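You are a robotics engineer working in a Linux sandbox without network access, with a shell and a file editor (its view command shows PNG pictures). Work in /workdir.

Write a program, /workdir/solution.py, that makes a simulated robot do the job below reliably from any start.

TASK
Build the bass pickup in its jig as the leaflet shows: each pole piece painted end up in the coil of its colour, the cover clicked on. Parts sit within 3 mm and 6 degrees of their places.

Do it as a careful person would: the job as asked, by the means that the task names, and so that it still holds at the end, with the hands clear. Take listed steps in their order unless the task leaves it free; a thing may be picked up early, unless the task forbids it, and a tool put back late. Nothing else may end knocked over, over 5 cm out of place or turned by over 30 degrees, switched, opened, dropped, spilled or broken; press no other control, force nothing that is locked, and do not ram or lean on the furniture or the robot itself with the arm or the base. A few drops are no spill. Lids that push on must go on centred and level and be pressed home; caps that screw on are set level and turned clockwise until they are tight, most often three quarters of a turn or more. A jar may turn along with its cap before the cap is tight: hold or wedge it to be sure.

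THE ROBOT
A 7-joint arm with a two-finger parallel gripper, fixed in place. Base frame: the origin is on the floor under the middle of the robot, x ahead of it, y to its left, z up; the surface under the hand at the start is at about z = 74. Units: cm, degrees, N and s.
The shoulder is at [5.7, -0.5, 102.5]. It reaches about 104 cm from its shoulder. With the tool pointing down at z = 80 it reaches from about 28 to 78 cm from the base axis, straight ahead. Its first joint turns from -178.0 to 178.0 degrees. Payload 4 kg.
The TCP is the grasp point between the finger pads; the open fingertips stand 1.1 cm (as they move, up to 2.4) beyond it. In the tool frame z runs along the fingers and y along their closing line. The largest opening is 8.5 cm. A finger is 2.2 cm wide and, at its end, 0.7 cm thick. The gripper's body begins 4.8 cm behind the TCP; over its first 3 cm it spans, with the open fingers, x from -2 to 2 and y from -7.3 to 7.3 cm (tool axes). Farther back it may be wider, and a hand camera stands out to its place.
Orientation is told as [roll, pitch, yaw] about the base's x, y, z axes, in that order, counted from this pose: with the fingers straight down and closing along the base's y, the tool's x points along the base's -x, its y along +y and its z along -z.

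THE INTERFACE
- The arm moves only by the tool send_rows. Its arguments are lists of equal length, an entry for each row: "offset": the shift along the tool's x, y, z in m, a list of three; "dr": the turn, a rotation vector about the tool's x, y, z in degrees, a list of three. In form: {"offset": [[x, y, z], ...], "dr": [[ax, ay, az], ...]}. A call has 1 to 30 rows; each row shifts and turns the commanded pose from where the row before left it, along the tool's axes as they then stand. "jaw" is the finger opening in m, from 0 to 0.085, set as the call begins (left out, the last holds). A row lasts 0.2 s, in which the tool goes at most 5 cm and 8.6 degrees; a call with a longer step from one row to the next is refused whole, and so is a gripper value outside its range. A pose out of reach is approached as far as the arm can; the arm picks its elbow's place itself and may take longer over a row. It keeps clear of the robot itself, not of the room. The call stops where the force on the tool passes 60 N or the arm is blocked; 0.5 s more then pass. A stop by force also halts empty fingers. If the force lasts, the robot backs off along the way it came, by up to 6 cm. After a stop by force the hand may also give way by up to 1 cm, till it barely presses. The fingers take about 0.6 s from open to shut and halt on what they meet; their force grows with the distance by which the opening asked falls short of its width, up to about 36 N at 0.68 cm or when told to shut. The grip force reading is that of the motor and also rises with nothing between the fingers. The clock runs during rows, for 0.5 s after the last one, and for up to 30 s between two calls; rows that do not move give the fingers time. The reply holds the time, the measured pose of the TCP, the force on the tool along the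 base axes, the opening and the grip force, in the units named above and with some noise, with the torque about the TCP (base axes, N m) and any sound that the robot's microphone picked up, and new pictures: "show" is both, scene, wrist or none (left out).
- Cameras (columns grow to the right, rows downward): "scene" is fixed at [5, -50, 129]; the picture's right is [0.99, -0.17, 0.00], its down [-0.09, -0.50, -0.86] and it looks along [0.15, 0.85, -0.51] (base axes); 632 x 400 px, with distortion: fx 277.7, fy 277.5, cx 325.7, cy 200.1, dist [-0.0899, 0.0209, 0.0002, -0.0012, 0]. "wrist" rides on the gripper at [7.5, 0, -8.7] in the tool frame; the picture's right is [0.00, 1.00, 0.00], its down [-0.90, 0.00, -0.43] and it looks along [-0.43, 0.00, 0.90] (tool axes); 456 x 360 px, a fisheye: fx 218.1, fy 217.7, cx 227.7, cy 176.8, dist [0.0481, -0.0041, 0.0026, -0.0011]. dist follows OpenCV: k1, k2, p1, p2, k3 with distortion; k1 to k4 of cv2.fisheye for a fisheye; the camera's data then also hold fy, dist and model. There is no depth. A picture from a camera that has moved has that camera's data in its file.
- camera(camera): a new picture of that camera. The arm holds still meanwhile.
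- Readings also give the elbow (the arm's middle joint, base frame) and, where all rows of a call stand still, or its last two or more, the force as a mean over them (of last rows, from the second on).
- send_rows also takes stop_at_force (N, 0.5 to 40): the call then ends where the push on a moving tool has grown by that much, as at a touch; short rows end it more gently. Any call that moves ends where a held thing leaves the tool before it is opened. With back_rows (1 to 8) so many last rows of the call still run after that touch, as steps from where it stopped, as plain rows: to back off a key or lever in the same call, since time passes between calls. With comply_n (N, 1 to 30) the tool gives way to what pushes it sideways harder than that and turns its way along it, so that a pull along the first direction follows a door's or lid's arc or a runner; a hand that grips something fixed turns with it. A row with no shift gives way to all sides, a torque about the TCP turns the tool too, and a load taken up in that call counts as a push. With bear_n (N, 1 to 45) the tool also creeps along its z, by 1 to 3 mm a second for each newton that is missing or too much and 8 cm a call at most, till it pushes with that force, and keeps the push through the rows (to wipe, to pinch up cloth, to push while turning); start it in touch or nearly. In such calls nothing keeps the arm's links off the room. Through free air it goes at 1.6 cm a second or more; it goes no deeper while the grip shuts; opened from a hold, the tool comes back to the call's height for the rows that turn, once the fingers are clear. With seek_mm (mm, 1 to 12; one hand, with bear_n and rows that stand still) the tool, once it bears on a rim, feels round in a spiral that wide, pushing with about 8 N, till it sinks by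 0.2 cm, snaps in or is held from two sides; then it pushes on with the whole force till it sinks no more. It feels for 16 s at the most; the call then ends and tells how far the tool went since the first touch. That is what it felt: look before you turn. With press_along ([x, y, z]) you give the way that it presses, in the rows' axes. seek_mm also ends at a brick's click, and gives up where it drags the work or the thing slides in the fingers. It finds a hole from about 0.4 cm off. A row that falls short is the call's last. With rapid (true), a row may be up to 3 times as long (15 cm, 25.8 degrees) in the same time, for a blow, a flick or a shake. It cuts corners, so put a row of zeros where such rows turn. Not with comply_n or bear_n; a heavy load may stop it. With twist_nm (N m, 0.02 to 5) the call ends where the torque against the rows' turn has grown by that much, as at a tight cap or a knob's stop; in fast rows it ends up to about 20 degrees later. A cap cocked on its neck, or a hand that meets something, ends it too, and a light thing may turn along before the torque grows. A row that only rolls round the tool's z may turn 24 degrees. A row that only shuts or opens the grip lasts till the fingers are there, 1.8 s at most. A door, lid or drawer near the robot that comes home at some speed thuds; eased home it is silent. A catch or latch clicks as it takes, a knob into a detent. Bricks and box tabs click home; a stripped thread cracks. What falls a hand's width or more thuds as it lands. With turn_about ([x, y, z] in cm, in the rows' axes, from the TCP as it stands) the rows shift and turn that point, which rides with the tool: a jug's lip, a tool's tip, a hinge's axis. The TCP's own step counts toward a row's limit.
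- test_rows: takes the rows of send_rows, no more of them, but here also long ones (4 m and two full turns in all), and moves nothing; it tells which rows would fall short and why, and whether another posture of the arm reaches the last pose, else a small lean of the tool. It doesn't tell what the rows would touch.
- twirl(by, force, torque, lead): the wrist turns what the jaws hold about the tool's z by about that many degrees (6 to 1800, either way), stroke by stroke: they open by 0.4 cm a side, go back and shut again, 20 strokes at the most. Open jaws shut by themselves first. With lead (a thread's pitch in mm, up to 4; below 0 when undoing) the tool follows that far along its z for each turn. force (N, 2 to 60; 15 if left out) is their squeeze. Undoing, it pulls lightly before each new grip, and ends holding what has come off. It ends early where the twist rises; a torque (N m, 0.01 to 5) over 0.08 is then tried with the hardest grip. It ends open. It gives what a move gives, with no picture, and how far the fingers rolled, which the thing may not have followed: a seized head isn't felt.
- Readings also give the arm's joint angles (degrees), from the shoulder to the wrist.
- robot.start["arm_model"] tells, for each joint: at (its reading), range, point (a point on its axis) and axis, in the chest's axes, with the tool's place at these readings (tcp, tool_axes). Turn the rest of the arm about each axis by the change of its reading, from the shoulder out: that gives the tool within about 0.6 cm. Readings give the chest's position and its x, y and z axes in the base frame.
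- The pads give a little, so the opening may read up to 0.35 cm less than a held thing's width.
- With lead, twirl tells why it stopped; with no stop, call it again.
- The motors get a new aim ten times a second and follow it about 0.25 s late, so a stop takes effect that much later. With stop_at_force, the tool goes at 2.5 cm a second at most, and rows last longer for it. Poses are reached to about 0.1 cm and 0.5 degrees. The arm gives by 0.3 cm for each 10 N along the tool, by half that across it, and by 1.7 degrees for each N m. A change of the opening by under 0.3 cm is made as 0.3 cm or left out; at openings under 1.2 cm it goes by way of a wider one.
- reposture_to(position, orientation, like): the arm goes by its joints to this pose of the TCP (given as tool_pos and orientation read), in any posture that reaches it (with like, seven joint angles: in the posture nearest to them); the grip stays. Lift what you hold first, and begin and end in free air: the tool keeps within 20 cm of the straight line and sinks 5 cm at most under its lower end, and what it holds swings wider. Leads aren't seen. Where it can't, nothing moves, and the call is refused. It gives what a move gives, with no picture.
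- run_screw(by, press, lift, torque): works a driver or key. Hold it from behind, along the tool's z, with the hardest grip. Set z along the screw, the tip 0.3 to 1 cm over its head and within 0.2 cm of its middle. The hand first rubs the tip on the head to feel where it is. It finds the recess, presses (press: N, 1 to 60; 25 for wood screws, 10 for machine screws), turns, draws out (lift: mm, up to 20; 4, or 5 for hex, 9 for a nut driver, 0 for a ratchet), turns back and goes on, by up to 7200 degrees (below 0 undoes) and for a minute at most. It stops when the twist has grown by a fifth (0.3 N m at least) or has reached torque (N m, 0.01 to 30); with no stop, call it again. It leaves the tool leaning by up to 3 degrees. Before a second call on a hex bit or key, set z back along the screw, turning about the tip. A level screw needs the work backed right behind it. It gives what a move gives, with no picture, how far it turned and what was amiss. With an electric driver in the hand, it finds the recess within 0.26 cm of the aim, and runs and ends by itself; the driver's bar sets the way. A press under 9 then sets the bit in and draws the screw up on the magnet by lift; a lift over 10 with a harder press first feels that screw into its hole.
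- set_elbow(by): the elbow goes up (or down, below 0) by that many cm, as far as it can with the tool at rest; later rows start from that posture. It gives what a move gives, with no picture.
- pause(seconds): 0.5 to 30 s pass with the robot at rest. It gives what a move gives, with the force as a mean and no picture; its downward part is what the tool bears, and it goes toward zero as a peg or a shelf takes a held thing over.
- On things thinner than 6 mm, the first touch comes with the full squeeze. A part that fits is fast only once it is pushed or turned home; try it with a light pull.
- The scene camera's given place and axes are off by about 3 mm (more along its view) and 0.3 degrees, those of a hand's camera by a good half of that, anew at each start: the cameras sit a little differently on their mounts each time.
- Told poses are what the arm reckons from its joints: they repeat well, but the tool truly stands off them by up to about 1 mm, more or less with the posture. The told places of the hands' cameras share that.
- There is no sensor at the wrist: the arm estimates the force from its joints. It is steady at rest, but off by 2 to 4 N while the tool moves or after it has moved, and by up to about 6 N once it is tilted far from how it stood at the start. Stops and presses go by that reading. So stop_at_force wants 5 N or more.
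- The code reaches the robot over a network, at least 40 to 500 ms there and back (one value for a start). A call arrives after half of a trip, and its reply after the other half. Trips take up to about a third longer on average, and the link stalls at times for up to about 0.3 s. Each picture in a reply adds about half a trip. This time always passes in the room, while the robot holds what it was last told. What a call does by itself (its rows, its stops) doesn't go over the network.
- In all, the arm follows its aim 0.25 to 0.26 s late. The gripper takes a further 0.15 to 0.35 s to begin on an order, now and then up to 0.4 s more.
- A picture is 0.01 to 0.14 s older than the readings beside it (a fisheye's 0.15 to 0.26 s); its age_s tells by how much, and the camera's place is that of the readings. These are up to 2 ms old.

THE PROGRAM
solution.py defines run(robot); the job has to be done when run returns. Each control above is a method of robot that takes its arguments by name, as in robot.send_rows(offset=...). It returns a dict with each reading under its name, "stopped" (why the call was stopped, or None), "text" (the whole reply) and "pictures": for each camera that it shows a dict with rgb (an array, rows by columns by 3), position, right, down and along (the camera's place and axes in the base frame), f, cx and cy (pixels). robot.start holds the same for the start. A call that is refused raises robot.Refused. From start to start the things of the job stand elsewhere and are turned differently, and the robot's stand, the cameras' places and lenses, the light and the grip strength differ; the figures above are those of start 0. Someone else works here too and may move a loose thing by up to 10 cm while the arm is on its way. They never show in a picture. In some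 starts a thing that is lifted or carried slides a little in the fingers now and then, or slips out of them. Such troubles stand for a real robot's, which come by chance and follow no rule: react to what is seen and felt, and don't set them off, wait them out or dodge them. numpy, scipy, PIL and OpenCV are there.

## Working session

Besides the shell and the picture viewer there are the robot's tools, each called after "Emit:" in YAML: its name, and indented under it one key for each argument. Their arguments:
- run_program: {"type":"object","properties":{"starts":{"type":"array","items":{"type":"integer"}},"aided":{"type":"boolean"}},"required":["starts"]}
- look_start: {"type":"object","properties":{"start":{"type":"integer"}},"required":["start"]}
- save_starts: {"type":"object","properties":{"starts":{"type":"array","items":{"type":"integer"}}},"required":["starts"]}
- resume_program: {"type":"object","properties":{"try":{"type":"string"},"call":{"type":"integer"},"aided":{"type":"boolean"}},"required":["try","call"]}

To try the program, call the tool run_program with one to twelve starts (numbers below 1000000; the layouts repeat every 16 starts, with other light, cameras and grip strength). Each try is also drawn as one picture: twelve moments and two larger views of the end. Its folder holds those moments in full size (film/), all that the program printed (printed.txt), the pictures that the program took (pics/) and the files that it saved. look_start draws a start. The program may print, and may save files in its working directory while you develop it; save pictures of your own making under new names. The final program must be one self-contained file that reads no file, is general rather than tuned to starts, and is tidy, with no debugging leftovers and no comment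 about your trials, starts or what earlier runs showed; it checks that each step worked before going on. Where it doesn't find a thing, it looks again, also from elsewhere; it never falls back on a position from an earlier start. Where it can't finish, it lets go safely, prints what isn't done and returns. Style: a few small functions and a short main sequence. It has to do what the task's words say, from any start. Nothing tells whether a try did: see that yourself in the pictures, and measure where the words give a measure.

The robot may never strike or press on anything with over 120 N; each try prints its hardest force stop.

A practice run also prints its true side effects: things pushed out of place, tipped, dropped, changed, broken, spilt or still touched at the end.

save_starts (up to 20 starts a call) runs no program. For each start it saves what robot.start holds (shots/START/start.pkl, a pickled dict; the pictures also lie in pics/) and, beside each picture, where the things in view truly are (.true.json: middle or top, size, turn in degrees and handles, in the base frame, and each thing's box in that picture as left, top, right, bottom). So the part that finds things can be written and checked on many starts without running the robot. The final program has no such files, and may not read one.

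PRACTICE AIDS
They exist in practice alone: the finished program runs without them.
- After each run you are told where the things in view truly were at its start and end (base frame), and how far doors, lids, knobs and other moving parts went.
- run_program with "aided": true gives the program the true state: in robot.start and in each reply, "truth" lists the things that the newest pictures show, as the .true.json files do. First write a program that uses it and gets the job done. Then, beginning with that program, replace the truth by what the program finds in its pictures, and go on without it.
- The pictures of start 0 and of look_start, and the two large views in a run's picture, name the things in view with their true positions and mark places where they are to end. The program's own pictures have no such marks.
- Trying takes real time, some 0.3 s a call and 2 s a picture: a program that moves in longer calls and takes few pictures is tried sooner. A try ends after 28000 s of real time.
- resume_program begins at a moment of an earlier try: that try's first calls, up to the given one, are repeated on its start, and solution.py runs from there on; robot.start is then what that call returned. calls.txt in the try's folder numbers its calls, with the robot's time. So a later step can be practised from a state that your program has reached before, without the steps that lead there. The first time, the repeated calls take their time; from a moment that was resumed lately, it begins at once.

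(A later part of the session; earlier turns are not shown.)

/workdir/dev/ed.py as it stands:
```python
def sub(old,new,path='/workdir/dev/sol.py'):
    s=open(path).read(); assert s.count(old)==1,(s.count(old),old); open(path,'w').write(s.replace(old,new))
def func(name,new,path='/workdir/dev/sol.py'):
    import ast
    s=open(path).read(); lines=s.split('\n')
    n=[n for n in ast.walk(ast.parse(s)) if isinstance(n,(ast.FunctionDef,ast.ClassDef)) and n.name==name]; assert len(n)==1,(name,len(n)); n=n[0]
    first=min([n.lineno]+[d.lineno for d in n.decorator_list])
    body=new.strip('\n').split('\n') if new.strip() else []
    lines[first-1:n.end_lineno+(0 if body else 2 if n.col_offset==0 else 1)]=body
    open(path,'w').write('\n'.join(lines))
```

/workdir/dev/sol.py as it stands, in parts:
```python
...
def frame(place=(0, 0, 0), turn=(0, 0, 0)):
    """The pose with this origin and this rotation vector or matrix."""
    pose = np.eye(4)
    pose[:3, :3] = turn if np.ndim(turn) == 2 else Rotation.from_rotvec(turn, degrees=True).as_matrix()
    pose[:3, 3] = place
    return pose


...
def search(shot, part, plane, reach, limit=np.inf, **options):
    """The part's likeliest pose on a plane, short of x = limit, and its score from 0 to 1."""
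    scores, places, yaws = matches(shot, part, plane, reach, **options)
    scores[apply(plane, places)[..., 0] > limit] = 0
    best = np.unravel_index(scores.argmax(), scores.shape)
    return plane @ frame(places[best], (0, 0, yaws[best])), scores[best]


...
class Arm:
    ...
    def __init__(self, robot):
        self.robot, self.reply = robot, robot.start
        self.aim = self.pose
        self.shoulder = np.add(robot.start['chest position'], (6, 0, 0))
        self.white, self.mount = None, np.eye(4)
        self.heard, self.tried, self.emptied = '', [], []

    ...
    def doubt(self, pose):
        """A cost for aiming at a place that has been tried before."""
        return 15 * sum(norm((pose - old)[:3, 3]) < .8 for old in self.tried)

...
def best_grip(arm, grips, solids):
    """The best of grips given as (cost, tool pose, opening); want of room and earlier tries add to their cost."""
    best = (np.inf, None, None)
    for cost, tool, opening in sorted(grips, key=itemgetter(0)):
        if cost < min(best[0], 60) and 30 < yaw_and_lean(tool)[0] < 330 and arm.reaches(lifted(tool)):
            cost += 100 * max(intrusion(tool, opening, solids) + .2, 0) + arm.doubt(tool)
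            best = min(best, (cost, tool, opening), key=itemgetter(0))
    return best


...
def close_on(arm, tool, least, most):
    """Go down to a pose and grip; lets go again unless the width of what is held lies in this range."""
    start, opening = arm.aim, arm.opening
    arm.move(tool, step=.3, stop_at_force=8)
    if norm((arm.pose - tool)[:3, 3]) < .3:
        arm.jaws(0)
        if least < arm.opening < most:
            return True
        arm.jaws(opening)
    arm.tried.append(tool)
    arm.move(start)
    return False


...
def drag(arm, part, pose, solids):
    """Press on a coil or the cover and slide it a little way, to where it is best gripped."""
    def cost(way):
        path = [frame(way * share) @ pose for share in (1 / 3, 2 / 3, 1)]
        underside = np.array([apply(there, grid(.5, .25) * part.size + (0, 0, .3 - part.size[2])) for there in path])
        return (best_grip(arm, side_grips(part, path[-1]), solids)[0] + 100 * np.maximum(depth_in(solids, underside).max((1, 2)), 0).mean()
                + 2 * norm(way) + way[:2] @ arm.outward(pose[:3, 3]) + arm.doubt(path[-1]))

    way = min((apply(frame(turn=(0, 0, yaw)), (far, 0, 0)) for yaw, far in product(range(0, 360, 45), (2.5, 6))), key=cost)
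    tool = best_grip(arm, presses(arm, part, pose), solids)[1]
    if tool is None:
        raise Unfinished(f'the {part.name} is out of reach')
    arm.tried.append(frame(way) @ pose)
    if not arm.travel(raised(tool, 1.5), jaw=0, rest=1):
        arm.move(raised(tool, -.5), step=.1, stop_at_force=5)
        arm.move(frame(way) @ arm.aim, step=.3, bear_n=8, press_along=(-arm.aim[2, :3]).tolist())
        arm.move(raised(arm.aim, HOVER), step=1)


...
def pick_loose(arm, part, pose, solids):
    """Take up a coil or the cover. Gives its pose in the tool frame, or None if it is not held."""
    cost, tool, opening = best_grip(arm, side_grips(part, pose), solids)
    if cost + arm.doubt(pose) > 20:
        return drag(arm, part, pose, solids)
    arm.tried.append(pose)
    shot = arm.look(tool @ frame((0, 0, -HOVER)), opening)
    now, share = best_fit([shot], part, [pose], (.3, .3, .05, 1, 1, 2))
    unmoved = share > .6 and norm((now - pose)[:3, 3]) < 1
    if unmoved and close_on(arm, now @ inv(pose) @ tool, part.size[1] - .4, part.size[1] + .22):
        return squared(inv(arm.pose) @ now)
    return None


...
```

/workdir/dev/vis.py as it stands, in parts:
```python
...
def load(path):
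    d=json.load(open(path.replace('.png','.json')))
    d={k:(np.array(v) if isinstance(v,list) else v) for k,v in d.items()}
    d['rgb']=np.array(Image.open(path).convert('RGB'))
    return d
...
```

Emit:
run_program:
  starts: [176,177,178,180,182,185,186,188,189,190]
  aided: true

```text
start 176: the program ran to its end; ended at 397 s after 157 calls; force stops 0; side effects: none; picture: runs/039_start176/film.png
truly, at the start (base frame, cm): red pickup coil middle [64.3, -24.6, 75.5], turned -80.0 degrees; blue pickup coil middle [69.5, -27.5, 75.5], turned -86.0 degrees; pickup cover middle [75.5, -23.1, 75.6], turned -84.0 degrees; pole rack middle [71.1, 14.1, 74.7], turned -90.0 degrees
truly, at the end (base frame, cm): red pickup coil middle [69.9, -7.1, 77.6], turned -90.0 degrees; red tipped pole piece middle [68.1, 20.1, 75.8], turned -90.0 degrees; red tipped pole piece middle [68.1, 8.1, 75.8], turned -90.0 degrees; red tipped pole piece middle [74.1, 16.1, 75.8], turned -90.0 degrees; red tipped pole piece middle [74.1, 12.1, 75.8], turned -90.0 degrees; blue pickup coil middle [72.2, -7.1, 77.6], turned -90.0 degrees; blue tipped pole piece middle [68.1, 16.1, 75.8], turned -90.0 degrees; blue tipped pole piece middle [68.1, 12.1, 75.8], turned -90.0 degrees; blue tipped pole piece middle [74.1, 20.1, 75.8], turned -90.0 degrees; blue tipped pole piece middle [74.1, 8.1, 75.8], turned -90.0 degrees; pickup cover middle [71.0, -7.1, 77.8], turned -90.0 degrees; pickup base plate middle [71.0, -7.1, 77.2], turned -90.0 degrees; pickup jig middle [71.0, -7.0, 75.6], turned -90.0 degrees; pole rack middle [71.1, 14.1, 74.7], turned -90.0 degrees; pickup leaflet middle [96.7, -6.2, 87.3], turned -89.0 degrees; coil board middle [71.0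, -27.0, 74.4], turned -90.0 degrees
seeks 1 sounds [(142, 'snap')] [(19, 'carry_in', 'injected drop'), (29, 'carry_in', 'injected drop'), (37, 'drag', 'the force on the tool change'), (52, 'carry_in', 'injected drop'), (63, 'drag', 'the force on the tool change')] cpu 62

start 177: the program ran to its end; ended at 252 s after 102 calls; force stops 0; side effects: none; picture: runs/039_start177/film.png
truly, at the start (base frame, cm): red pickup coil middle [60.1, -13.3, 75.1], turned 174.0 degrees; blue pickup coil middle [58.5, -21.3, 75.5], turned 35.0 degrees; pickup cover middle [73.4, -17.7, 75.6], turned -30.0 degrees
truly, at the end (base frame, cm): red pickup coil middle [64.9, -2.1, 77.6], turned 90.0 degrees; red tipped pole piece middle [63.8, 25.7, 75.8], turned -95.0 degrees; red tipped pole piece middle [62.7, 13.7, 75.8], turned -95.0 degrees; red tipped pole piece middle [69.4, 21.1, 75.8], turned -95.0 degrees; red tipped pole piece middle [69.1, 17.2, 75.8], turned -95.0 degrees; blue pickup coil middle [67.1, -2.1, 77.6], turned -90.0 degrees; blue tipped pole piece middle [63.5, 21.7, 75.8], turned -95.0 degrees; blue tipped pole piece middle [63.1, 17.7, 75.8], turned -95.0 degrees; blue tipped pole piece middle [69.8, 25.1, 75.8], turned -95.0 degrees; blue tipped pole piece middle [68.7, 13.2, 75.8], turned -95.0 degrees; pickup cover middle [66.0, -2.1, 77.8], turned -90.0 degrees; pickup base plate middle [66.0, -2.1, 77.2], turned -90.0 degrees; pickup jig middle [66.0, -2.0, 75.6], turned -90.0 degrees; pole rack middle [66.3, 19.4, 74.7], turned -95.0 degrees; pickup leaflet middle [91.2, -4.1, 87.3], turned -93.0 degrees; coil board middle [66.0, -22.0, 74.4], turned -90.0 degrees
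seeks 1 sounds [(95, 'snap')] [(40, 'carry_in', 'injected drop')] cpu 16

start 178: the program ran to its end; ended at 354 s after 163 calls; force stops 0; side effects: none; picture: runs/039_start178/film.png
truly, at the start (base frame, cm): red pickup coil middle [54.9, -8.6, 75.1], turned -140.0 degrees; red tipped pole piece middle [63.0, 30.0, 75.8], turned -90.0 degrees; red tipped pole piece middle [63.0, 18.0, 75.8], turned -90.0 degrees; red tipped pole piece middle [69.0, 26.0, 75.8], turned -90.0 degrees; red tipped pole piece middle [69.0, 22.0, 75.8], turned -90.0 degrees; blue pickup coil middle [73.0, -16.9, 75.5], turned 139.0 degrees; blue tipped pole piece middle [63.0, 26.0, 75.8], turned -90.0 degrees; blue tipped pole piece middle [63.0, 22.0, 75.8], turned -90.0 degrees; blue tipped pole piece middle [69.0, 30.0, 75.8], turned -90.0 degrees; blue tipped pole piece middle [69.0, 18.0, 75.8], turned -90.0 degrees; pickup cover middle [66.0, -9.3, 75.5], turned 179.0 degrees; coil board middle [66.0, -17.0, 74.4], turned -90.0 degrees
truly, at the end (base frame, cm): red pickup coil middle [64.8, 3.0, 77.6], turned 90.0 degrees; red tipped pole piece middle [63.0, 30.0, 75.8], turned -90.0 degrees; red tipped pole piece middle [63.0, 18.0, 75.8], turned -90.0 degrees; red tipped pole piece middle [69.0, 26.0, 75.8], turned -90.0 degrees; red tipped pole piece middle [69.0, 22.0, 75.8], turned -90.0 degrees; blue pickup coil middle [67.1, 3.1, 77.6], turned 90.0 degrees; blue tipped pole piece middle [63.0, 26.0, 75.8], turned -90.0 degrees; blue tipped pole piece middle [63.0, 22.0, 75.8], turned -90.0 degrees; blue tipped pole piece middle [69.0, 30.0, 75.8], turned -90.0 degrees; blue tipped pole piece middle [69.0, 18.0, 75.8], turned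 -90.0 degrees; pickup cover middle [66.0, 3.0, 77.8], turned 89.0 degrees; pickup base plate middle [66.0, 3.0, 77.2], turned -90.0 degrees; pickup jig middle [66.0, 3.0, 75.6], turned -90.0 degrees; pole rack middle [66.0, 24.0, 74.7], turned -90.0 degrees; pickup leaflet middle [90.8, 4.4, 87.3], turned -95.0 degrees; coil board middle [66.0, -17.0, 74.4], turned -90.0 degrees
seeks 1 sounds [(150, 'snap')] [(19, 'carry_in', 'injected drop'), (31, 'look', 'injected drop'), (62, 'carry_in', 'injected drop'), (120, 'drag', 'the force on the tool change')] cpu 48

start 180: the program ran to its end; ended at 326 s after 133 calls; force stops 0; side effects: none; picture: runs/039_start180/film.png
truly, at the start (base frame, cm): red pickup coil middle [58.7, -30.0, 75.5], turned 125.0 degrees; blue pickup coil middle [54.4, -19.8, 75.3], turned -175.0 degrees; pickup cover middle [71.3, -24.2, 75.6], turned 88.0 degrees; pickup base plate middle [66.0, -7.0, 77.2], turned -90.0 degrees; pickup jig middle [66.0, -7.0, 75.6], turned -90.0 degrees; pole rack middle [66.0, 14.0, 74.7], turned -90.0 degrees
truly, at the end (base frame, cm): red pickup coil middle [64.9, -6.9, 77.6], turned 90.0 degrees; red tipped pole piece middle [63.0, 20.0, 75.8], turned -90.0 degrees; red tipped pole piece middle [63.0, 8.0, 75.8], turned -90.0 degrees; red tipped pole piece middle [69.0, 16.0, 75.8], turned -90.0 degrees; red tipped pole piece middle [69.0, 12.0, 75.8], turned -90.0 degrees; blue pickup coil middle [67.2, -7.0, 77.6], turned 90.0 degrees; blue tipped pole piece middle [63.0, 16.0, 75.8], turned -90.0 degrees; blue tipped pole piece middle [63.0, 12.0, 75.8], turned -90.0 degrees; blue tipped pole piece middle [69.0, 20.0, 75.8], turned -90.0 degrees; blue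 tipped pole piece middle [69.0, 8.0, 75.8], turned -90.0 degrees; pickup cover middle [66.0, -7.0, 77.8], turned 90.0 degrees; pickup base plate middle [66.0, -7.0, 77.2], turned -90.0 degrees; pickup jig middle [66.0, -7.0, 75.6], turned -90.0 degrees; pole rack middle [66.0, 14.0, 74.7], turned -90.0 degrees; pickup leaflet middle [89.6, -15.2, 87.3], turned -92.0 degrees; coil board middle [66.0, -27.0, 74.4], turned -90.0 degrees
seeks 0 sounds [(120, 'snap')] [(41, 'carry_in', 'injected drop'), (77, 'look', 'injected drop'), (92, 'carry_in', 'injected drop')] cpu 29

start 182: the program ran to its end; ended at 380 s after 164 calls; force stops 0; side effects: none; picture: runs/039_start182/film.png
truly, at the start (base frame, cm): red pickup coil middle [63.5, -31.5, 75.5], turned -94.0 degrees; red tipped pole piece middle [68.0, 3.0, 75.8], turned -90.0 degrees; blue pickup coil middle [69.5, -32.5, 75.5], turned -86.0 degrees; pickup cover middle [77.4, -35.1, 75.6], turned 60.0 degrees
truly, at the end (base frame, cm): red pickup coil middle [69.8, -12.0, 77.6], turned -89.0 degrees; red tipped pole piece middle [68.0, 15.0, 75.8], turned -90.0 degrees; red tipped pole piece middle [68.0, 3.0, 75.8], turned -90.0 degrees; red tipped pole piece middle [74.0, 11.0, 75.8], turned -90.0 degrees; red tipped pole piece middle [74.0, 7.0, 75.8], turned -90.0 degrees; blue pickup coil middle [72.0, -12.0, 77.6], turned -90.0 degrees; blue tipped pole piece middle [68.0, 11.0, 75.8], turned -90.0 degrees; blue tipped pole piece middle [68.0, 7.0, 75.8], turned -90.0 degrees; blue tipped pole piece middle [74.0, 15.0, 75.8], turned -90.0 degrees; blue tipped pole piece middle [74.0, 3.0, 75.8], turned -90.0 degrees; pickup cover middle [70.9, -12.0, 77.8],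 turned 90.0 degrees; pickup base plate middle [70.9, -12.0, 77.2], turned -90.0 degrees; pickup jig middle [71.0, -12.0, 75.6], turned -90.0 degrees; pole rack middle [71.0, 9.0, 74.7], turned -90.0 degrees; pickup leaflet middle [93.5, -10.2, 87.3], turned -90.0 degrees; coil board middle [70.9, -32.0, 74.4], turned -90.0 degrees
seeks 1 sounds [(148, 'snap')] [(42, 'carry_in', 'injected drop'), (75, 'drag', 'the force on the tool change'), (85, 'drag', 'the force on the tool change'), (96, 'carry_in', 'injected drop'), (106, 'carry_in', 'injected drop'), (114, 'drag', 'the force on the tool change'), (149, 'press_cover', 'the held thing left the tool')] cpu 60

start 185: the program ran to its end; ended at 355 s after 185 calls; force stops 0; side effects: none; picture: runs/039_start185/film.png
truly, at the start (base frame, cm): red pickup coil middle [54.2, -22.8, 75.5], turned 26.0 degrees; blue pickup coil middle [60.9, -13.7, 75.2], turned -10.0 degrees; pickup cover middle [67.1, -24.9, 75.6], turned -49.0 degrees; pole rack middle [61.0, 19.0, 74.7], turned -90.0 degrees
truly, at the end (base frame, cm): red pickup coil middle [59.9, -2.0, 77.6], turned -90.0 degrees; red tipped pole piece middle [58.0, 25.0, 75.8], turned -90.0 degrees; red tipped pole piece middle [58.0, 13.0, 75.8], turned -90.0 degrees; red tipped pole piece middle [64.0, 21.0, 75.8], turned -90.0 degrees; red tipped pole piece middle [64.0, 17.0, 75.8], turned -90.0 degrees; blue pickup coil middle [62.2, -2.0, 77.6], turned -90.0 degrees; blue tipped pole piece middle [58.0, 21.0, 75.8], turned -90.0 degrees; blue tipped pole piece middle [58.0, 17.0, 75.8], turned -90.0 degrees; blue tipped pole piece middle [64.0, 25.0, 75.8], turned -90.0 degrees; blue tipped pole piece middle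 [64.0, 13.0, 75.8], turned -90.0 degrees; pickup cover middle [61.0, -2.0, 77.8], turned -90.0 degrees; pickup base plate middle [61.0, -2.0, 77.2], turned -90.0 degrees; pickup jig middle [61.0, -2.0, 75.6], turned -90.0 degrees; pole rack middle [61.0, 19.0, 74.7], turned -90.0 degrees; pickup leaflet middle [85.3, -7.9, 87.3], turned -84.0 degrees; coil board middle [61.0, -22.0, 74.4], turned -90.0 degrees
seeks 0 sounds [(167, 'snap')] [(23, 'carry_in', 'injected drop'), (36, 'drag', 'the force on the tool change'), (71, 'carry_in', 'injected drop'), (128, 'look', 'injected drop'), (139, 'carry_in', 'injected drop'), (168, 'press_cover', 'the held thing left the tool')] cpu 50

start 186: the program ran to its end; ended at 468 s after 197 calls; force stops 0; side effects: none; picture: runs/039_start186/film.png
truly, at the start (base frame, cm): red pickup coil middle [54.7, -15.0, 75.4], turned -161.0 degrees; blue pickup coil middle [66.4, -13.6, 75.2], turned 160.0 degrees; pickup cover middle [73.7, -25.1, 75.6], turned -87.0 degrees; pole rack middle [66.0, 19.0, 74.7], turned -90.0 degrees; t-shirt middle [64.8, 45.5, 75.1], its own corners (two of the hem, then the upper outer ends) [[80.5, 50.0, 74.9], [80.5, 40.8, 75.0], [70.3, 35.5, 75.0], [70.3, 55.6, 75.0]], the middle of its top edge [83.1, 45.5, 74.2], 29% lying open; pickup base plate middle [66.0, -2.0, 77.2], turned -90.0 degrees; pickup jig middle [66.0, -2.0, 75.6], turned -90.0 degrees
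truly, at the end (base frame, cm): red pickup coil middle [64.9, -1.9, 77.6], turned 90.0 degrees; red tipped pole piece middle [63.0, 25.0, 75.8], turned -90.0 degrees; red tipped pole piece middle [63.0, 13.0, 75.8], turned -90.0 degrees; red tipped pole piece middle [69.0, 21.0, 75.8], turned -90.0 degrees; red tipped pole piece middle [69.0, 17.0, 75.8], turned -90.0 degrees; blue pickup coil middle [67.2, -2.0, 77.6], turned 91.0 degrees; blue tipped pole piece middle [63.0, 21.0, 75.8], turned -90.0 degrees; blue tipped pole piece middle [63.0, 17.0, 75.8], turned -90.0 degrees; blue tipped pole piece middle [69.0, 25.0, 75.8], turned -90.0 degrees; blue tipped pole piece middle [69.0, 13.0, 75.8], turned -90.0 degrees; pickup cover middle [66.1, -2.0, 77.8], turned -90.0 degrees; pickup base plate middle [66.1, -2.0, 77.2], turned -90.0 degrees; pickup jig middle [66.0, -2.0, 75.6], turned -90.0 degrees; pole rack middle [66.0, 19.0, 74.7], turned -90.0 degrees; pickup leaflet middle [90.7, -4.0, 87.3], turned -85.0 degrees; coil board middle [66.1, -25.2, 74.4], turned -88.0 degrees
seeks 0 sounds [(182, 'snap')] [(23, 'carry_in', 'injected drop'), (35, 'drag', 'the force on the tool change'), (50, 'carry_in', 'injected drop'), (65, 'drag', 'the force on the tool change'), (80, 'carry_in', 'injected drop'), (92, 'drag', 'the force on the tool change'), (105, 'drag', 'the force on the tool change')] cpu 102

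start 188: the program ran to its end; ended at 420 s after 183 calls; force stops 0; side effects: none; picture: runs/039_start188/film.png
truly, at the start (base frame, cm): red pickup coil middle [63.5, -26.5, 75.5], turned -94.0 degrees; blue pickup coil middle [69.5, -27.5, 75.5], turned -86.0 degrees; pickup cover middle [79.8, -25.2, 75.6], turned 95.0 degrees; pickup base plate middle [71.0, -7.0, 77.2], turned -90.0 degrees; pickup jig middle [71.0, -7.0, 75.6], turned -90.0 degrees; pole rack middle [71.0, 14.0, 74.7], turned -90.0 degrees; coil board middle [71.0, -27.0, 74.4], turned -90.0 degrees
truly, at the end (base frame, cm): red pickup coil middle [69.9, -7.0, 77.6], turned -90.0 degrees; red tipped pole piece middle [68.0, 20.0, 75.8], turned -90.0 degrees; red tipped pole piece middle [68.0, 8.0, 75.8], turned -90.0 degrees; red tipped pole piece middle [74.0, 16.0, 75.8], turned -90.0 degrees; red tipped pole piece middle [74.0, 12.0, 75.8], turned -90.0 degrees; blue pickup coil middle [72.2, -7.0, 77.6], turned -90.0 degrees; blue tipped pole piece middle [68.0, 16.0, 75.8], turned -90.0 degrees; blue tipped pole piece middle [68.0, 12.0, 75.8], turned -90.0 degrees; blue tipped pole piece middle [74.0, 20.0, 75.8], turned -90.0 degrees; blue tipped pole piece middle [74.0, 8.0, 75.8], turned -90.0 degrees; pickup cover middle [71.0, -7.0, 77.8], turned 91.0 degrees; pickup base plate middle [71.0, -7.0, 77.2], turned -90.0 degrees; pickup jig middle [71.0, -7.0, 75.6], turned -90.0 degrees; pole rack middle [71.0, 14.0, 74.7], turned -90.0 degrees; pickup leaflet middle [96.0, -9.5, 87.3], turned -90.0 degrees; coil board middle [71.0, -27.0, 74.4], turned -90.0 degrees
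seeks 0 sounds [(164, 'snap')] [(19, 'carry_in', 'injected drop'), (29, 'carry_in', 'injected drop'), (37, 'drag', 'the force on the tool change'), (48, 'carry_in', 'injected drop'), (56, 'drag', 'the force on the tool change'), (108, 'drag', 'the force on the tool change'), (121, 'look', 'injected drop'), (134, 'look', 'injected drop')] cpu 64

start 189: the program ran to its end; ended at 281 s after 137 calls; force stops 0; side effects: none; picture: runs/039_start189/film.png
truly, at the start (base frame, cm): red pickup coil middle [54.9, -10.4, 75.4], turned -158.0 degrees; blue pickup coil middle [64.5, -17.5, 75.5], turned -86.0 degrees; pickup cover middle [73.9, -14.8, 75.6], turned -124.0 degrees; pickup base plate middle [66.0, 3.0, 77.2], turned -90.0 degrees; pickup jig middle [66.0, 3.0, 75.6], turned -90.0 degrees; coil board middle [66.0, -17.0, 74.4], turned -90.0 degrees; pole rack middle [66.0, 24.6, 74.7], turned -92.0 degrees
truly, at the end (base frame, cm): red pickup coil middle [64.9, 3.0, 77.6], turned 90.0 degrees; red tipped pole piece middle [63.2, 30.7, 75.8], turned -92.0 degrees; red tipped pole piece middle [62.8, 18.7, 75.8], turned -92.0 degrees; red tipped pole piece middle [69.1, 26.5, 75.8], turned -92.0 degrees; red tipped pole piece middle [68.9, 22.5, 75.8], turned -92.0 degrees; blue pickup coil middle [67.2, 3.1, 77.6], turned -90.0 degrees; blue tipped pole piece middle [63.1, 26.7, 75.8], turned -92.0 degrees; blue tipped pole piece middle [62.9, 22.7, 75.8], turned -92.0 degrees; blue tipped pole piece middle [69.2, 30.5, 75.8], turned -92.0 degrees; blue tipped pole piece middle [68.8, 18.5, 75.8], turned -92.0 degrees; pickup cover middle [66.0, 3.0, 77.8], turned 90.0 degrees; pickup base plate middle [66.0, 3.0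, 77.2], turned -90.0 degrees; pickup jig middle [66.0, 3.0, 75.6], turned -90.0 degrees; pole rack middle [66.0, 24.6, 74.7], turned -92.0 degrees; pickup leaflet middle [90.3, 8.8, 87.3], turned -91.0 degrees; coil board middle [66.0, -17.0, 74.4], turned -90.0 degrees
seeks 0 sounds [(120, 'snap')] [(19, 'carry_in', 'injected drop'), (31, 'look', 'injected drop'), (82, 'carry_in', 'injected drop'), (92, 'carry_in', 'injected drop')] cpu 25

start 190: the program ran to its end; ended at 262 s after 114 calls; force stops 0; side effects: none; picture: runs/039_start190/film.png
truly, at the start (base frame, cm): red pickup coil middle [52.9, -26.8, 75.5], turned -91.0 degrees; red tipped pole piece middle [58.0, 20.0, 75.8], turned -90.0 degrees; red tipped pole piece middle [58.0, 8.0, 75.8], turned -90.0 degrees; red tipped pole piece middle [64.0, 16.0, 75.8], turned -90.0 degrees; red tipped pole piece middle [64.0, 12.0, 75.8], turned -90.0 degrees; blue pickup coil middle [59.2, -21.2, 75.5], turned 98.0 degrees; blue tipped pole piece middle [58.0, 16.0, 75.8], turned -90.0 degrees; blue tipped pole piece middle [58.0, 12.0, 75.8], turned -90.0 degrees; blue tipped pole piece middle [64.0, 20.0, 75.8], turned -90.0 degrees; blue tipped pole piece middle [64.0, 8.0, 75.8], turned -90.0 degrees; pickup cover middle [66.8, -29.0, 75.6], turned 1.0 degrees; coil board middle [60.4, -26.9, 74.4], turned -87.0 degrees; pickup base plate middle [61.0, -7.0, 77.2], turned -90.0 degrees; pickup jig middle [61.0, -7.0, 75.6], turned -90.0 degrees
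truly, at the end (base frame, cm): red pickup coil middle [59.8, -7.1, 77.6], turned -90.0 degrees; red tipped pole piece middle [58.0, 20.0, 75.8], turned -90.0 degrees; red tipped pole piece middle [58.0, 8.0, 75.8], turned -90.0 degrees; red tipped pole piece middle [64.0, 16.0, 75.8], turned -90.0 degrees; red tipped pole piece middle [64.0, 12.0, 75.8], turned -90.0 degrees; blue pickup coil middle [62.1, -7.1, 77.6], turned 90.0 degrees; blue tipped pole piece middle [58.0, 16.0, 75.8], turned -90.0 degrees; blue tipped pole piece middle [58.0, 12.0, 75.8], turned -90.0 degrees; blue tipped pole piece middle [64.0, 20.0, 75.8], turned -90.0 degrees; blue tipped pole piece middle [64.0, 8.0, 75.8], turned -90.0 degrees; pickup cover middle [60.9, -7.1, 77.8], turned -90.0 degrees; pickup base plate middle [60.9, -7.1, 77.2], turned -90.0 degrees; pickup jig middle [61.0, -7.0, 75.6], turned -90.0 degrees; pole rack middle [61.0, 14.0, 74.7], turned -90.0 degrees; pickup leaflet middle [84.8, -16.8, 87.3], turned -87.0 degrees; coil board middle [60.4, -26.9, 74.4], turned -87.0 degrees
seeks 0 sounds [(110, 'snap')] [(91, 'press_cover', 'the held thing left the tool'), (94, 'press_cover', 'the held thing left the tool'), (111, 'press_cover', 'the held thing left the tool')] cpu 12
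```

```bash
cd /workdir/dev; sed -n '/^8[0-9] /,$p' ../runs/039_start190/trace.txt | grep -v "^    \(fit\|search\)" | cut -c1-190; python3 brief.py 039_start186 15 125 | sed -E 's/( ; best_grip  -> [^;]*){3,}/ ; .../' | cut -c1-260; python3 - <<'E'
import pickle
L=pickle.load(open('/workdir/runs/039_start186/log.pkl','rb')); last=None
for i,r in enumerate(L):
    for t in r.get('truth') or []:
        if 'board' in t['name'] and t['centre']!=last: last=t['centre']; print(i,r.get('tag'),last,t['yaw'])
E
```

```text
80 press_cover<mount_cover<build  [61.4, -7.04, 80.79] [-0.6, 0.0, 90.0] F [-5.5, 0.1, 26.6] w 3.96 t 203.1
81 press_cover<mount_cover<build  [61.43, -7.04, 80.79] [-0.5, 0.0, 90.1] F [-6.2, 0.2, 29.9] w 3.96 t 204.6
82 press_cover<mount_cover<build  [61.42, -7.05, 80.78] [-0.6, 0.0, 90.1] F [-6.6, 0.5, 32.9] w 4.0 t 206.1
83 press_cover<mount_cover<build  [61.47, -7.06, 80.79] [-0.5, 0.1, 90.2] F [-7.4, 0.6, 36.5] w 4.03 t 207.7
84 press_cover<mount_cover<build  [61.47, -7.06, 80.78] [-0.5, 0.1, 90.2] F [-8.2, 0.8, 39.3] w 4.03 t 209.2
85 press_cover<mount_cover<build  [61.49, -7.06, 80.78] [-0.5, 0.1, 90.2] F [-8.9, 1.0, 42.5] w 4.07 t 210.7
86 press_cover<mount_cover<build  [61.51, -7.06, 80.77] [-0.4, 0.1, 90.2] F [-9.8, 1.1, 45.8] w 4.1 t 212.2
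87 press_cover<mount_cover<build  [61.52, -7.07, 80.66] [-0.4, 0.1, 90.1] F [-10.6, 2.5, 47.7] w 4.46 t 214.5
88 press_cover<mount_cover<build  [61.5, -7.08, 80.1] [-0.8, 0.2, 90.1] F [-5.7, 1.5, 39.9] w 6.12 t 216.6
89 press_cover<mount_cover<build  [61.77, -7.08, 78.88] [-1.4, 0.1, 90.2] F [2.3, 0.4, 21.9] w 5.83 t 218.1
90 press_cover<mount_cover<build  [61.66, -7.08, 78.05] [-1.0, 0.1, 90.2] F [4.3, 0.6, 12.0] w 6.7 t 219.6
91 press_cover<mount_cover<build  [61.55, -7.09, 78.06] [-0.9, 0.0, 90.2] F [-3.5, 1.0, 8.7] w 6.7 t 221.5 stopped in row 3: the held thing left the tool; the commanded pose is now the measu
92 press_cover<mount_cover<build  [61.59, -7.1, 78.05] [-1.0, 0.0, 90.2] F [-3.9, 0.7, 11.0] w 6.7 t 223.0
93 press_cover<mount_cover<build  [61.67, -7.1, 77.76] [-1.1, 0.1, 90.2] F [-2.9, 1.2, 9.3] w 6.91 t 224.4
94 press_cover<mount_cover<build  [61.32, -6.98, 80.73] [-0.3, 0.2, 90.1] F [-1.1, -0.7, 0.3] w 4.07 t 226.8 stopped in row 8: the held thing left the tool; the commanded pose is now the mea
95 press_cover<mount_cover<build  [61.08, -7.06, 82.33] [-0.2, 0.2, 90.1] F [-1.2, 0.6, -0.2] w 3.96 t 228.3
96 press_cover<mount_cover<build  [61.1, -7.04, 80.87] [-0.2, 0.1, 90.1] F [0.1, 0.0, -0.4] w 3.96 t 232.4
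97 press_cover<mount_cover<build  [61.15, -7.05, 80.84] [-0.2, 0.2, 90.1] F [0.1, -0.2, 2.7] w 3.96 t 233.9
98 press_cover<mount_cover<build  [61.15, -7.05, 80.83] [-0.3, 0.2, 90.1] F [0.3, 0.1, 5.1] w 3.96 t 235.5
99 press_cover<mount_cover<build  [61.15, -7.07, 80.83] [-0.2, 0.2, 90.1] F [-0.7, 0.0, 8.2] w 4.0 t 237.0
100 press_cover<mount_cover<build  [61.17, -7.07, 80.83] [-0.2, 0.2, 90.1] F [-1.8, 0.2, 11.8] w 4.0 t 238.5
101 press_cover<mount_cover<build  [61.18, -7.07, 80.82] [-0.2, 0.2, 90.1] F [-2.9, 0.4, 15.0] w 4.0 t 240.1
102 press_cover<mount_cover<build  [61.2, -7.07, 80.83] [-0.1, 0.2, 90.1] F [-4.0, 0.7, 18.2] w 4.03 t 241.5
103 press_cover<mount_cover<build  [61.23, -7.08, 80.82] [-0.1, 0.2, 90.1] F [-5.1, 0.8, 21.6] w 4.07 t 243.0
104 press_cover<mount_cover<build  [61.24, -7.08, 80.82] [-0.2, 0.2, 90.1] F [-4.4, 0.2, 24.4] w 4.07 t 244.6
105 press_cover<mount_cover<build  [61.27, -7.08, 80.79] [-0.1, 0.2, 90.1] F [-5.2, 0.4, 27.5] w 4.07 t 246.1
106 press_cover<mount_cover<build  [61.28, -7.08, 80.78] [0.0, 0.2, 90.1] F [-6.2, 0.6, 30.9] w 4.1 t 247.6
107 press_cover<mount_cover<build  [61.29, -7.08, 80.77] [0.0, 0.2, 90.1] F [-6.9, 0.6, 32.8] w 4.18 t 249.1
108 press_cover<mount_cover<build  [61.3, -7.08, 80.77] [0.1, 0.2, 90.1] F [-7.7, 0.8, 35.9] w 4.18 t 250.6
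109 press_cover<mount_cover<build  [61.32, -7.08, 80.76] [0.1, 0.3, 90.1] F [-8.4, 1.0, 39.3] w 4.21 t 252.2
110 press_cover<mount_cover<build  [61.46, -7.04, 80.64] [-0.2, 0.1, 90.1] F [-8.2, 1.2, 40.4] w 4.54 t 254.2 heard: snap
111 press_cover<mount_cover<build  [61.03, -7.07, 81.34] [0.0, 0.0, 90.1] F [-0.7, 1.3, -1.5] w 4.1 t 256.3 stopped in row 7: the held thing left the tool; the commanded pose is now the meas
112 look<view<inspect  [60.98, -7.08, 83.28] [0.1, 0.0, 90.1] F [-0.5, 0.7, -1.2] w 4.1 t 257.4
113 look<view<inspect P [61.03, -1.53, 84.13] [0.0, -0.1, 90.0] F [0.3, 0.2, -0.9] w 8.5 t 259.6
    inspect cover -> True
114   [61.02, -1.54, 92.15] [0.0, 0.0, 90.0] F [0.4, 0.5, 0.0] w 8.5 t 261.4
17 look<view<measure_loose 60.04 -17.14 82.9 w 8.53   | measure_coil blue coil -> (66.43 -13.46 75.80 yaw 160.3 tilt 11.8) ; best_grip  -> -4.64 (66.44 -13.09 77.59 yaw -19.7 tilt 11.8) 3.32
22 jaws<close_on<pick_loose 66.51 -13.07 77.57 w 2.08   | close_on  -> True ; pick_loose blue coil -> (-0.07 0.00 1.78 yaw -180.0 tilt 0.0)
23 carry_in<mount_coil<buil 66.27 -11.7 83.61 w 0.0 injected drop  |  [blue coil [66.2, -12.6, 75.1] 166 t23]
24 jaws<let_go<carry_in 66.27 -11.71 83.61 w 0.99   | 
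31 look<view<measure_loose 60.4 -16.01 82.62 w 8.48   | measure_coil blue coil -> (66.32 -12.31 75.59 yaw 165.8 tilt 20.3) ; ...
35 drag<pick_loose<mount_co 66.38 -12.27 78.24 w 0.0 row 18: the force on the tool   | 
37 drag<pick_loose<mount_co 64.59 -14.08 79.8 w 0.0   | drag blue coil -> None ; pick_loose blue coil -> None [blue coil [65.5, -13.5, 74.7] 180 t0]
44 look<view<measure_loose 60.42 -9.52 82.16 w 8.48   | measure_coil blue coil -> (65.50 -13.49 75.34 yaw -0.2 tilt 1.2) ; best_grip  -> -4.30 (65.50 -13.52 77.16 yaw -0.2 tilt 1.2) 3.32
49 jaws<close_on<pick_loose 65.53 -13.49 77.23 w 2.08   | close_on  -> True ; pick_loose blue coil -> (0.01 0.00 1.85 yaw 0.0 tilt 0.1)
50 carry_in<mount_coil<buil 65.59 -13.62 82.74 w 0.0 injected drop  |  [blue coil [64.8, -12.2, 75.3] -166 t52]
51 jaws<let_go<carry_in 65.59 -13.62 82.74 w 0.99   | 
62 look<view<measure_loose 58.67 -7.61 84.42 w 8.53   | measure_coil blue coil -> (64.76 -12.36 74.48 yaw 14.3 tilt 90.0) ; ...
65 drag<pick_loose<right_co 64.59 -11.78 78.9 w 0.0 row 11: the force on the tool   | 
67 drag<pick_loose<right_co 62.87 -13.46 79.73 w 0.0   | drag fallen coil -> None ; pick_loose fallen coil -> None ; right_coil blue coil -> None [blue coil [63.9, -13.4, 74.7] -175 t0]
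74 look<view<measure_loose 58.53 -9.41 82.18 w 8.53   | measure_coil blue coil -> (63.94 -13.38 75.31 yaw -175.1 tilt 0.3) ; best_grip  -> -4.22 (63.94 -13.37 77.13 yaw 4.9 tilt 0.3) 3.32
79 jaws<close_on<pick_loose 63.99 -13.46 77.19 w 2.08   | close_on  -> True ; pick_loose blue coil -> (-0.02 -0.00 1.82 yaw -180.0 tilt 0.1) [red coil [54.6, -15.3, 75.4] -163 t10] [cover [73.8, -25.4, 75.6] -86 t0]
80 carry_in<mount_coil<buil 63.7 -13.28 83.56 w 0.0 injected drop  |  [blue coil [63.6, -11.9, 74.7] -172 t0]
81 jaws<let_go<carry_in 63.6 -13.28 83.55 w 0.99   | 
88 look<view<measure_loose 58.07 -7.86 82.37 w 8.53   | measure_coil blue coil -> (63.63 -11.79 75.27 yaw 7.8 tilt 1.7) ; ...
92 drag<pick_loose<mount_co 63.68 -11.81 77.81 w 0.0 row 18: the force on the tool   | 
94 drag<pick_loose<mount_co 63.57 -14.39 79.68 w 0.0   | drag blue coil -> None ; pick_loose blue coil -> None [red coil [54.5, -15.7, 75.3] -163 t10] [blue coil [63.8, -14.1, 74.7] -176 t0]
101 look<view<measure_loose 58.47 -10.17 82.13 w 8.48   | measure_coil blue coil -> (63.81 -14.11 75.27 yaw 3.5 tilt 0.9) ; ...
105 drag<pick_loose<mount_co 63.77 -14.17 77.78 w 0.0 row 17: the force on the tool   | 
107 drag<pick_loose<mount_co 63.77 -16.72 79.64 w 0.0   | drag blue coil -> None ; pick_loose blue coil -> None [red coil [54.3, -16.3, 74.7] -169 t0] [blue coil [64.0, -16.5, 74.7] -178 t0] [cover [73.9, -27.7, 75.6] -85 t0]
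114 look<view<measure_loose 58.76 -12.45 82.06 w 8.48   | measure_coil blue coil -> (63.98 -16.45 75.31 yaw 2.0 tilt 0.5) ; best_grip  -> -4.27 (63.98 -16.46 77.13 yaw 2.0 tilt 0.5) 3.32
119 jaws<close_on<pick_loose 64.07 -16.58 77.25 w 2.08   | close_on  -> True ; pick_loose blue coil -> (-0.05 -0.00 1.90 yaw 0.0 tilt 0.3)
125 insert<carry_in<mount_co 67.13 -2.08 80.36 w 2.08   | insert  -> True [blue coil [67.1, -2.0, 77.8] 90 t1]
2 home<build [66.0, -22.0, 74.4] -90.0
49 jaws<close_on<pick_loose [66.0, -22.2, 74.4] -90.0
66 drag<pick_loose<right_coil [66.0, -22.3, 74.4] -90.0
79 jaws<close_on<pick_loose [66.1, -22.4, 74.4] -89.0
93 drag<pick_loose<mount_coil [66.1, -22.7, 74.4] -88.0
106 drag<pick_loose<mount_coil [66.1, -24.9, 74.4] -88.0
119 jaws<close_on<pick_loose [66.1, -25.2, 74.4] -88.0
```

```bash
cd /workdir/dev; sed -n '/^5[5-9] /,/^80 /p' ../runs/039_start190/trace.txt | grep -v "^    \(search\)" | cut -c1-170 | tail -32; python3 - <<'E'
import pickle,glob,re
L=pickle.load(open('/workdir/runs/039_start190/log.pkl','rb')); last=None
for i,r in enumerate(L):
    k=[(t['name'][7:12],t['centre'],t['yaw'],t['tilt'],t['foot_top_z']) for t in r.get('truth') or [] if 'cover' in t['name'] or 'plate' in t['name']]
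    if k and k!=last and i>60: last=k; print(i,k)
F=[]
for f in sorted(glob.glob('/workdir/runs/*/trace.txt')):
    ls=[l for l in open(f) if l[0].isdigit() and 'press_cover' in l]
    k=[i for i,l in enumerate(ls) if 'snap' in l]
    if k: F.append((max(float(re.search(r'F \[.*?, .*?, (.*?)\]',l).group(1)) for l in ls[:k[0]+1]),f.split('/')[-2]))
    elif ls: print('no snap',f)
F.sort(); print([f for f,_ in F]); print(F[-12:])
E
```

```text
    pick_loose cover -> (0.03 0.00 1.19 yaw -0.0 tilt 0.1)
59 carry_in<mount_cover<build  [66.93, -29.08, 80.24] [0.0, 0.0, -178.8] F [-1.1, 0.1, -0.5] w 5.08 t 158.8
60 look<carry_in<mount_cover  [66.87, -29.13, 83.15] [0.0, 0.0, -178.8] F [-0.7, 0.4, -0.5] w 5.08 t 160.6
61 look<carry_in<mount_cover  [61.06, -6.94, 83.28] [0.1, -0.1, 90.3] F [-1.1, -0.2, -0.3] w 5.08 t 165.1
62 look<carry_in<mount_cover P [61.07, -6.96, 82.38] [0.1, -0.1, 90.3] F [0.1, -0.2, 0.4] w 5.08 t 166.7
    fit cover -> (61.12 -6.80 81.02 yaw -89.5 tilt 2.1) 0.85
    fit cover -> (61.12 -6.80 81.02 yaw -89.5 tilt 2.1) 0.85
    fit cover -> (61.12 -6.80 81.02 yaw -89.5 tilt 2.1) 0.85
    fit cover -> (61.10 -4.92 81.09 yaw -89.5 tilt 0.7) 0.54
    fit cover -> (61.13 -8.78 81.06 yaw -89.6 tilt 0.8) 0.64
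63 insert<carry_in<mount_cover  [61.05, -7.12, 81.7] [-0.2, 2.0, 89.8] F [0.0, 0.0, 0.1] w 5.08 t 168.4
64 insert<carry_in<mount_cover  [61.02, -7.21, 80.26] [-0.2, 2.0, 89.8] F [0.0, -0.2, 0.2] w 5.08 t 174.1
    insert  -> True
65 jaws<let_go<carry_in  [61.03, -7.21, 80.27] [-0.2, 2.0, 89.8] F [-0.2, -0.3, 0.3] w 6.01 t 176.3
66 let_go<carry_in<mount_cover  [61.02, -7.1, 82.26] [-0.2, 2.0, 89.8] F [-0.2, 0.1, 0.0] w 6.01 t 177.8
67 look<view<inspect  [60.97, -7.11, 83.23] [-0.2, 2.0, 89.8] F [-0.6, -1.1, -0.8] w 6.01 t 178.9
68 look<view<inspect P [61.03, -1.6, 84.1] [0.1, 0.1, 90.0] F [0.3, -0.4, 0.8] w 8.53 t 180.6
    fit cover -> (61.10 -7.21 78.70 yaw -90.1 tilt 0.9) 0.92
    inspect cover -> True
    carry_in cover -> True
69 press_cover<mount_cover<build  [61.12, -7.1, 83.28] [0.1, 0.1, 90.0] F [0.6, 1.5, 0.4] w 8.53 t 182.3
70 press_cover<mount_cover<build  [61.08, -6.99, 82.35] [-0.1, 0.1, 90.1] F [-0.1, 0.4, -0.1] w 4.18 t 184.3
71 press_cover<mount_cover<build  [61.1, -6.97, 80.97] [-0.1, 0.1, 90.1] F [-0.3, -0.4, 2.0] w 4.18 t 188.4
72 press_cover<mount_cover<build  [61.12, -6.97, 80.96] [-0.1, 0.1, 90.1] F [-0.9, -0.1, 4.5] w 4.18 t 189.9
73 press_cover<mount_cover<build  [61.16, -7.0, 80.92] [-0.2, 0.1, 90.1] F [-0.7, 0.0, 7.7] w 4.18 t 191.4
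74 press_cover<mount_cover<build  [61.18, -7.01, 80.91] [-0.2, 0.1, 90.1] F [-1.2, -0.1, 10.3] w 4.18 t 192.9
75 press_cover<mount_cover<build  [61.23, -7.03, 80.92] [-0.2, 0.1, 90.1] F [-2.2, 0.1, 13.6] w 4.21 t 194.4
76 press_cover<mount_cover<build  [61.39, -7.04, 80.77] [-0.8, 0.2, 90.1] F [-0.5, 0.4, 13.1] w 4.21 t 196.6
77 press_cover<mount_cover<build  [61.38, -7.04, 80.76] [-0.8, 0.2, 90.1] F [-2.3, -0.2, 17.0] w 4.21 t 198.1
78 press_cover<mount_cover<build  [61.38, -7.04, 80.81] [-0.5, 0.0, 90.0] F [-3.0, -0.1, 20.1] w 3.92 t 200.1
79 press_cover<mount_cover<build  [61.39, -7.04, 80.8] [-0.6, 0.0, 90.0] F [-4.5, -0.1, 23.5] w 3.92 t 201.6
80 press_cover<mount_cover<build  [61.4, -7.04, 80.79] [-0.6, 0.0, 90.0] F [-5.5, 0.1, 26.6] w 3.96 t 203.1
61 [('cover', [61.1, -6.8, 81.2], -90.0, 0, [80.3, 82.0]), ('base ', [61.0, -7.0, 77.2], -90.0, 0, [76.6, 77.9])]
62 [('cover', [61.1, -6.8, 80.2], -90.0, 0, [79.4, 81.1]), ('base ', [61.0, -7.0, 77.2], -90.0, 0, [76.6, 77.9])]
63 [('cover', [61.1, -7.1, 79.6], -90.0, 2, [78.6, 80.6]), ('base ', [61.0, -7.0, 77.2], -90.0, 0, [76.6, 77.9])]
64 [('cover', [61.0, -7.2, 78.1], -90.0, 2, [77.1, 79.1]), ('base ', [61.0, -7.0, 77.2], -90.0, 0, [76.6, 77.9])]
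65 [('cover', [61.0, -7.2, 77.9], -90.0, 0, [77.0, 78.7]), ('base ', [61.0, -7.0, 77.2], -90.0, 0, [76.6, 77.9])]
73 [('cover', [61.1, -7.2, 77.9], -90.0, 0, [77.0, 78.7]), ('base ', [61.0, -7.0, 77.2], -90.0, 0, [76.6, 77.9])]
76 [('cover', [61.2, -7.2, 77.7], -90.0, 0, [76.9, 78.6]), ('base ', [61.0, -7.0, 77.2], -90.0, 0, [76.6, 77.9])]
84 [('cover', [61.2, -7.2, 77.7], -90.0, 0, [76.9, 78.6]), ('base ', [61.1, -7.0, 77.2], -90.0, 0, [76.6, 77.9])]
87 [('cover', [61.2, -7.3, 77.7], -90.0, 0, [76.9, 78.6]), ('base ', [61.1, -7.0, 77.2], -90.0, 0, [76.6, 77.9])]
89 [('cover', [61.1, -7.3, 77.7], -90.0, 0, [76.9, 78.6]), ('base ', [61.0, -7.0, 77.2], -90.0, 0, [76.6, 77.9])]
90 [('cover', [61.0, -7.3, 77.7], -90.0, 0, [76.9, 78.6]), ('base ', [60.9, -7.0, 77.2], -90.0, 0, [76.6, 77.9])]
91 [('cover', [60.9, -7.3, 77.7], -90.0, 0, [76.9, 78.6]), ('base ', [61.0, -7.0, 77.2], -90.0, 0, [76.6, 77.9])]
94 [('cover', [60.9, -7.2, 77.7], -90.0, 0, [76.9, 78.6]), ('base ', [61.0, -7.0, 77.2], -90.0, 0, [76.6, 77.9])]
95 [('cover', [60.8, -7.2, 77.7], -90.0, 0, [76.9, 78.6]), ('base ', [61.0, -7.0, 77.2], -90.0, 0, [76.6, 77.9])]
103 [('cover', [60.9, -7.2, 77.7], -90.0, 0, [76.9, 78.6]), ('base ', [61.0, -7.0, 77.2], -90.0, 0, [76.6, 77.9])]
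106 [('cover', [60.9, -7.2, 77.7], -90.0, 0, [76.9, 78.6]), ('base ', [61.1, -7.0, 77.2], -90.0, 0, [76.6, 77.9])]
107 [('cover', [60.9, -7.3, 77.7], -90.0, 0, [76.9, 78.6]), ('base ', [61.1, -7.0, 77.2], -90.0, 0, [76.6, 77.9])]
110 [('cover', [61.0, -7.2, 77.7], -90.0, 0, [76.9, 78.6]), ('base ', [61.1, -7.0, 77.2], -90.0, 0, [76.6, 77.9])]
111 [('cover', [60.9, -7.1, 77.8], -90.0, 0, [76.9, 78.6]), ('base ', [60.9, -7.1, 77.2], -90.0, 0, [76.6, 77.9])]
[11.7, 11.8, 11.9, 12.2, 12.5, 12.6, 12.7, 12.8, 13.0, 13.2, 13.3, 13.5, 13.5, 13.7, 14.1, 14.1, 14.5, 14.6, 14.6, 14.6, 14.6, 14.9, 15.0, 15.1, 15.2, 15.3, 15.3, 15.5, 15.7, 15.7, 15.7, 15.8, 15.8, 16.0, 16.3, 16.4, 16.6, 16.6, 16.7, 16.8, 16.8, 16.8, 16.8, 16.8, 17.1, 17.2, 17.2, 17.3, 17.4, 17.4, 17.5, 17.7, 17.8, 17.8, 18.2, 18.3, 18.3, 18.5, 18.6, 18.6, 18.7, 18.8, 18.9, 19.0, 19.1, 19.7, 19.7, 20.0, 20.0, 20.0, 20.3, 20.3, 20.4, 20.5, 20.6, 21.1, 21.4, 21.6, 23.1, 23.3, 23.6, 45.0, 47.7]
[(20.3, '033_start115'), (20.4, '039_start176'), (20.5, '020_start70'), (20.6, '039_start182'), (21.1, '038_start160'), (21.4, '032_start129'), (21.6, '038_start161'), (23.1, '022_start101'), (23.3, '020_start64'), (23.6, '032_start130'), (45.0, '013_start7'), (47.7, '039_start190')]
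```

```bash
cd /workdir/dev; python3 - <<'E'
from ed import *
func('doubt','''    def doubt(self, deed, pose):
        """A cost for a deed at a place where it has been tried before."""
        return 15 * sum(norm((pose - old)[:3, 3]) < .8 for old in self.tried[deed])
''')
sub("self.heard, self.tried, self.emptied = '', [], []","self.heard, self.emptied, self.tried = '', [], {'grip': [], 'pick': [], 'drag': []}")
sub("arm.doubt(tool)","arm.doubt('grip', tool)")
sub("arm.tried.append(tool)","arm.tried['grip'].append(tool)")
sub("arm.doubt(path[-1])","arm.doubt('drag', path[-1])")
sub("arm.tried.append(frame(way) @ pose)","arm.tried['drag'].append(frame(way) @ pose)")
sub("arm.doubt(pose)","arm.doubt('pick', pose)")
sub("arm.tried.append(pose)","arm.tried['pick'].append(pose)")
E
grep -n "tried\|doubt" sol.py; awk 'length>120{print FILENAME":"FNR": "length}' sol.py | wc -l; awk 'length>120{print FNR": "$0}' sol.py; python3 -m pyflakes sol.py 2>&1 | head
```

```text
364:    """The robot, its camera's calibration, and what it remembers: its aim, sounds, tried grips, emptied holes."""
371:        self.heard, self.emptied, self.tried = '', [], {'grip': [], 'pick': [], 'drag': []}
391:    def doubt(self, deed, pose):
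392:        """A cost for a deed at a place where it has been tried before."""
393:        return 15 * sum(norm((pose - old)[:3, 3]) < .8 for old in self.tried[deed])
585:            cost += 100 * max(intrusion(tool, opening, solids) + .2, 0) + arm.doubt('grip', tool)
627:    arm.tried['grip'].append(tool)
647:                + 2 * norm(way) + way[:2] @ arm.outward(pose[:3, 3]) + arm.doubt('drag', path[-1]))
653:    arm.tried['drag'].append(frame(way) @ pose)
669:    if cost + arm.doubt('pick', pose) > 20:
671:    arm.tried['pick'].append(pose)
21
133:     return np.stack([POLE_WIDTH * np.cos(turns), POLE_WIDTH * np.sin(turns), POLE_LENGTH * lengths], -1).reshape(-1, 3) / 2
203:         found = pixels + (steps[peak] + np.clip((a - c) / np.minimum(a - 2 * b + c, -1e-9), -2, 2) / 8)[:, None] * normals
255:         edges = [shot.edges(part.tone, apply(now, points), outward @ now[:3, :3].T, now[:3, 2], reach) for shot in shots]
264:     """The best of the fits from these guesses, and from a hole farther to either side, where a part looks much alike."""
306:     miss = np.maximum(new - cv2.dilate(old, near) - .05, cv2.erode(old, near) - new).max(-1)  # a shadow's going is no change
315:     outline, ahead = (middles[:, None] + np.r_[pole_skin([[0], [180]], lengths + k / 99), pole_skin([k - arc, k + arc], [[1], [-1]])] @ basis
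319:     skin = np.sqrt(shot.colours(middles[:, None] + pole_skin(np.linspace(-140, -40, 7)[:, None], lengths) @ basis) + .02)
329:     tries = np.c_[guess + .45 * random.normal(size=(4000, 3)), random.normal(size=(4000, 3)) * np.tile([(1, 1, 1), (1, 1, 0)], (2000, 1))]
332:         skin = middles[:, None] + pole_skin(np.arange(0, 360, 45)[:, None], np.linspace(-1, 1, 4)) @ pole_axes(axes, (0, .001, 1))
334:         scores -= .3 * np.minimum(abs(depth_in(solids, skin, bored=True).max(1)), 1) + .15 * norm((middles - guess)[:, :2], axis=1) ** 2
464:         found = [search(shot, part, frame((*shot.camera[:2, 3], TABLE + height)), 24, far_end(places)) for shot in shots]
524:     shots = [arm.view(plane[:3, 3], *view) for view in ((90, 1.5, 6.5), (180, 1.5, 6.5), (180, 7, 6.5), (270, 1.5, 6.5))]
534:         return np.r_[change, 4 * np.ravel([shot.project(tops[k], shot.told @ mount) - shot.project(dot) for shot, dot, k in seen])]
646:         return (best_grip(arm, side_grips(part, path[-1]), solids)[0] + 100 * np.maximum(depth_in(solids, underside).max((1, 2)), 0).mean()
649:     way = min((apply(frame(turn=(0, 0, yaw)), (far, 0, 0)) for yaw, far in product(range(0, 360, 45), (2.5, 6))), key=cost)
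708:         heights = (h for h in np.arange(.35, entry, .05) if intrusion(raised(seat, h) @ inv(held), arm.opening, solids) < 0)
747:         tools = [side_of(places[coil] @ frame(turn=(0, 0, yaw)) @ frame(turn=(42, 0, 0))) @ inv(held) for yaw in (0, 180)]
801:         tool, opening, turn = level @ hand((0, .5, -.33), 90, (0, -55)) @ frame((1.1, 0, -tip_depth(POLE_WIDTH))), 2.2, 90
812:                 key=lambda carry: norm(yaw_and_lean(carry @ tool)[0] - yaw_and_lean(tool)[0] * bool(turn) - 180 * (not turn)))
860:     grips = [frame(top) @ hand((0, 0, -.75), 180, (lean, 0)) @ frame((0, 0, -tip_depth(POLE_WIDTH))) for lean in range(0, 30, 2)]
875:         if not arm.holds(POLE) or arm.travel(raised(frame(top), 2.4) @ inv(held), rest=1) or insert(arm, held, frame(top), 1.4, .8):
python3.13: No module named pyflakes
```

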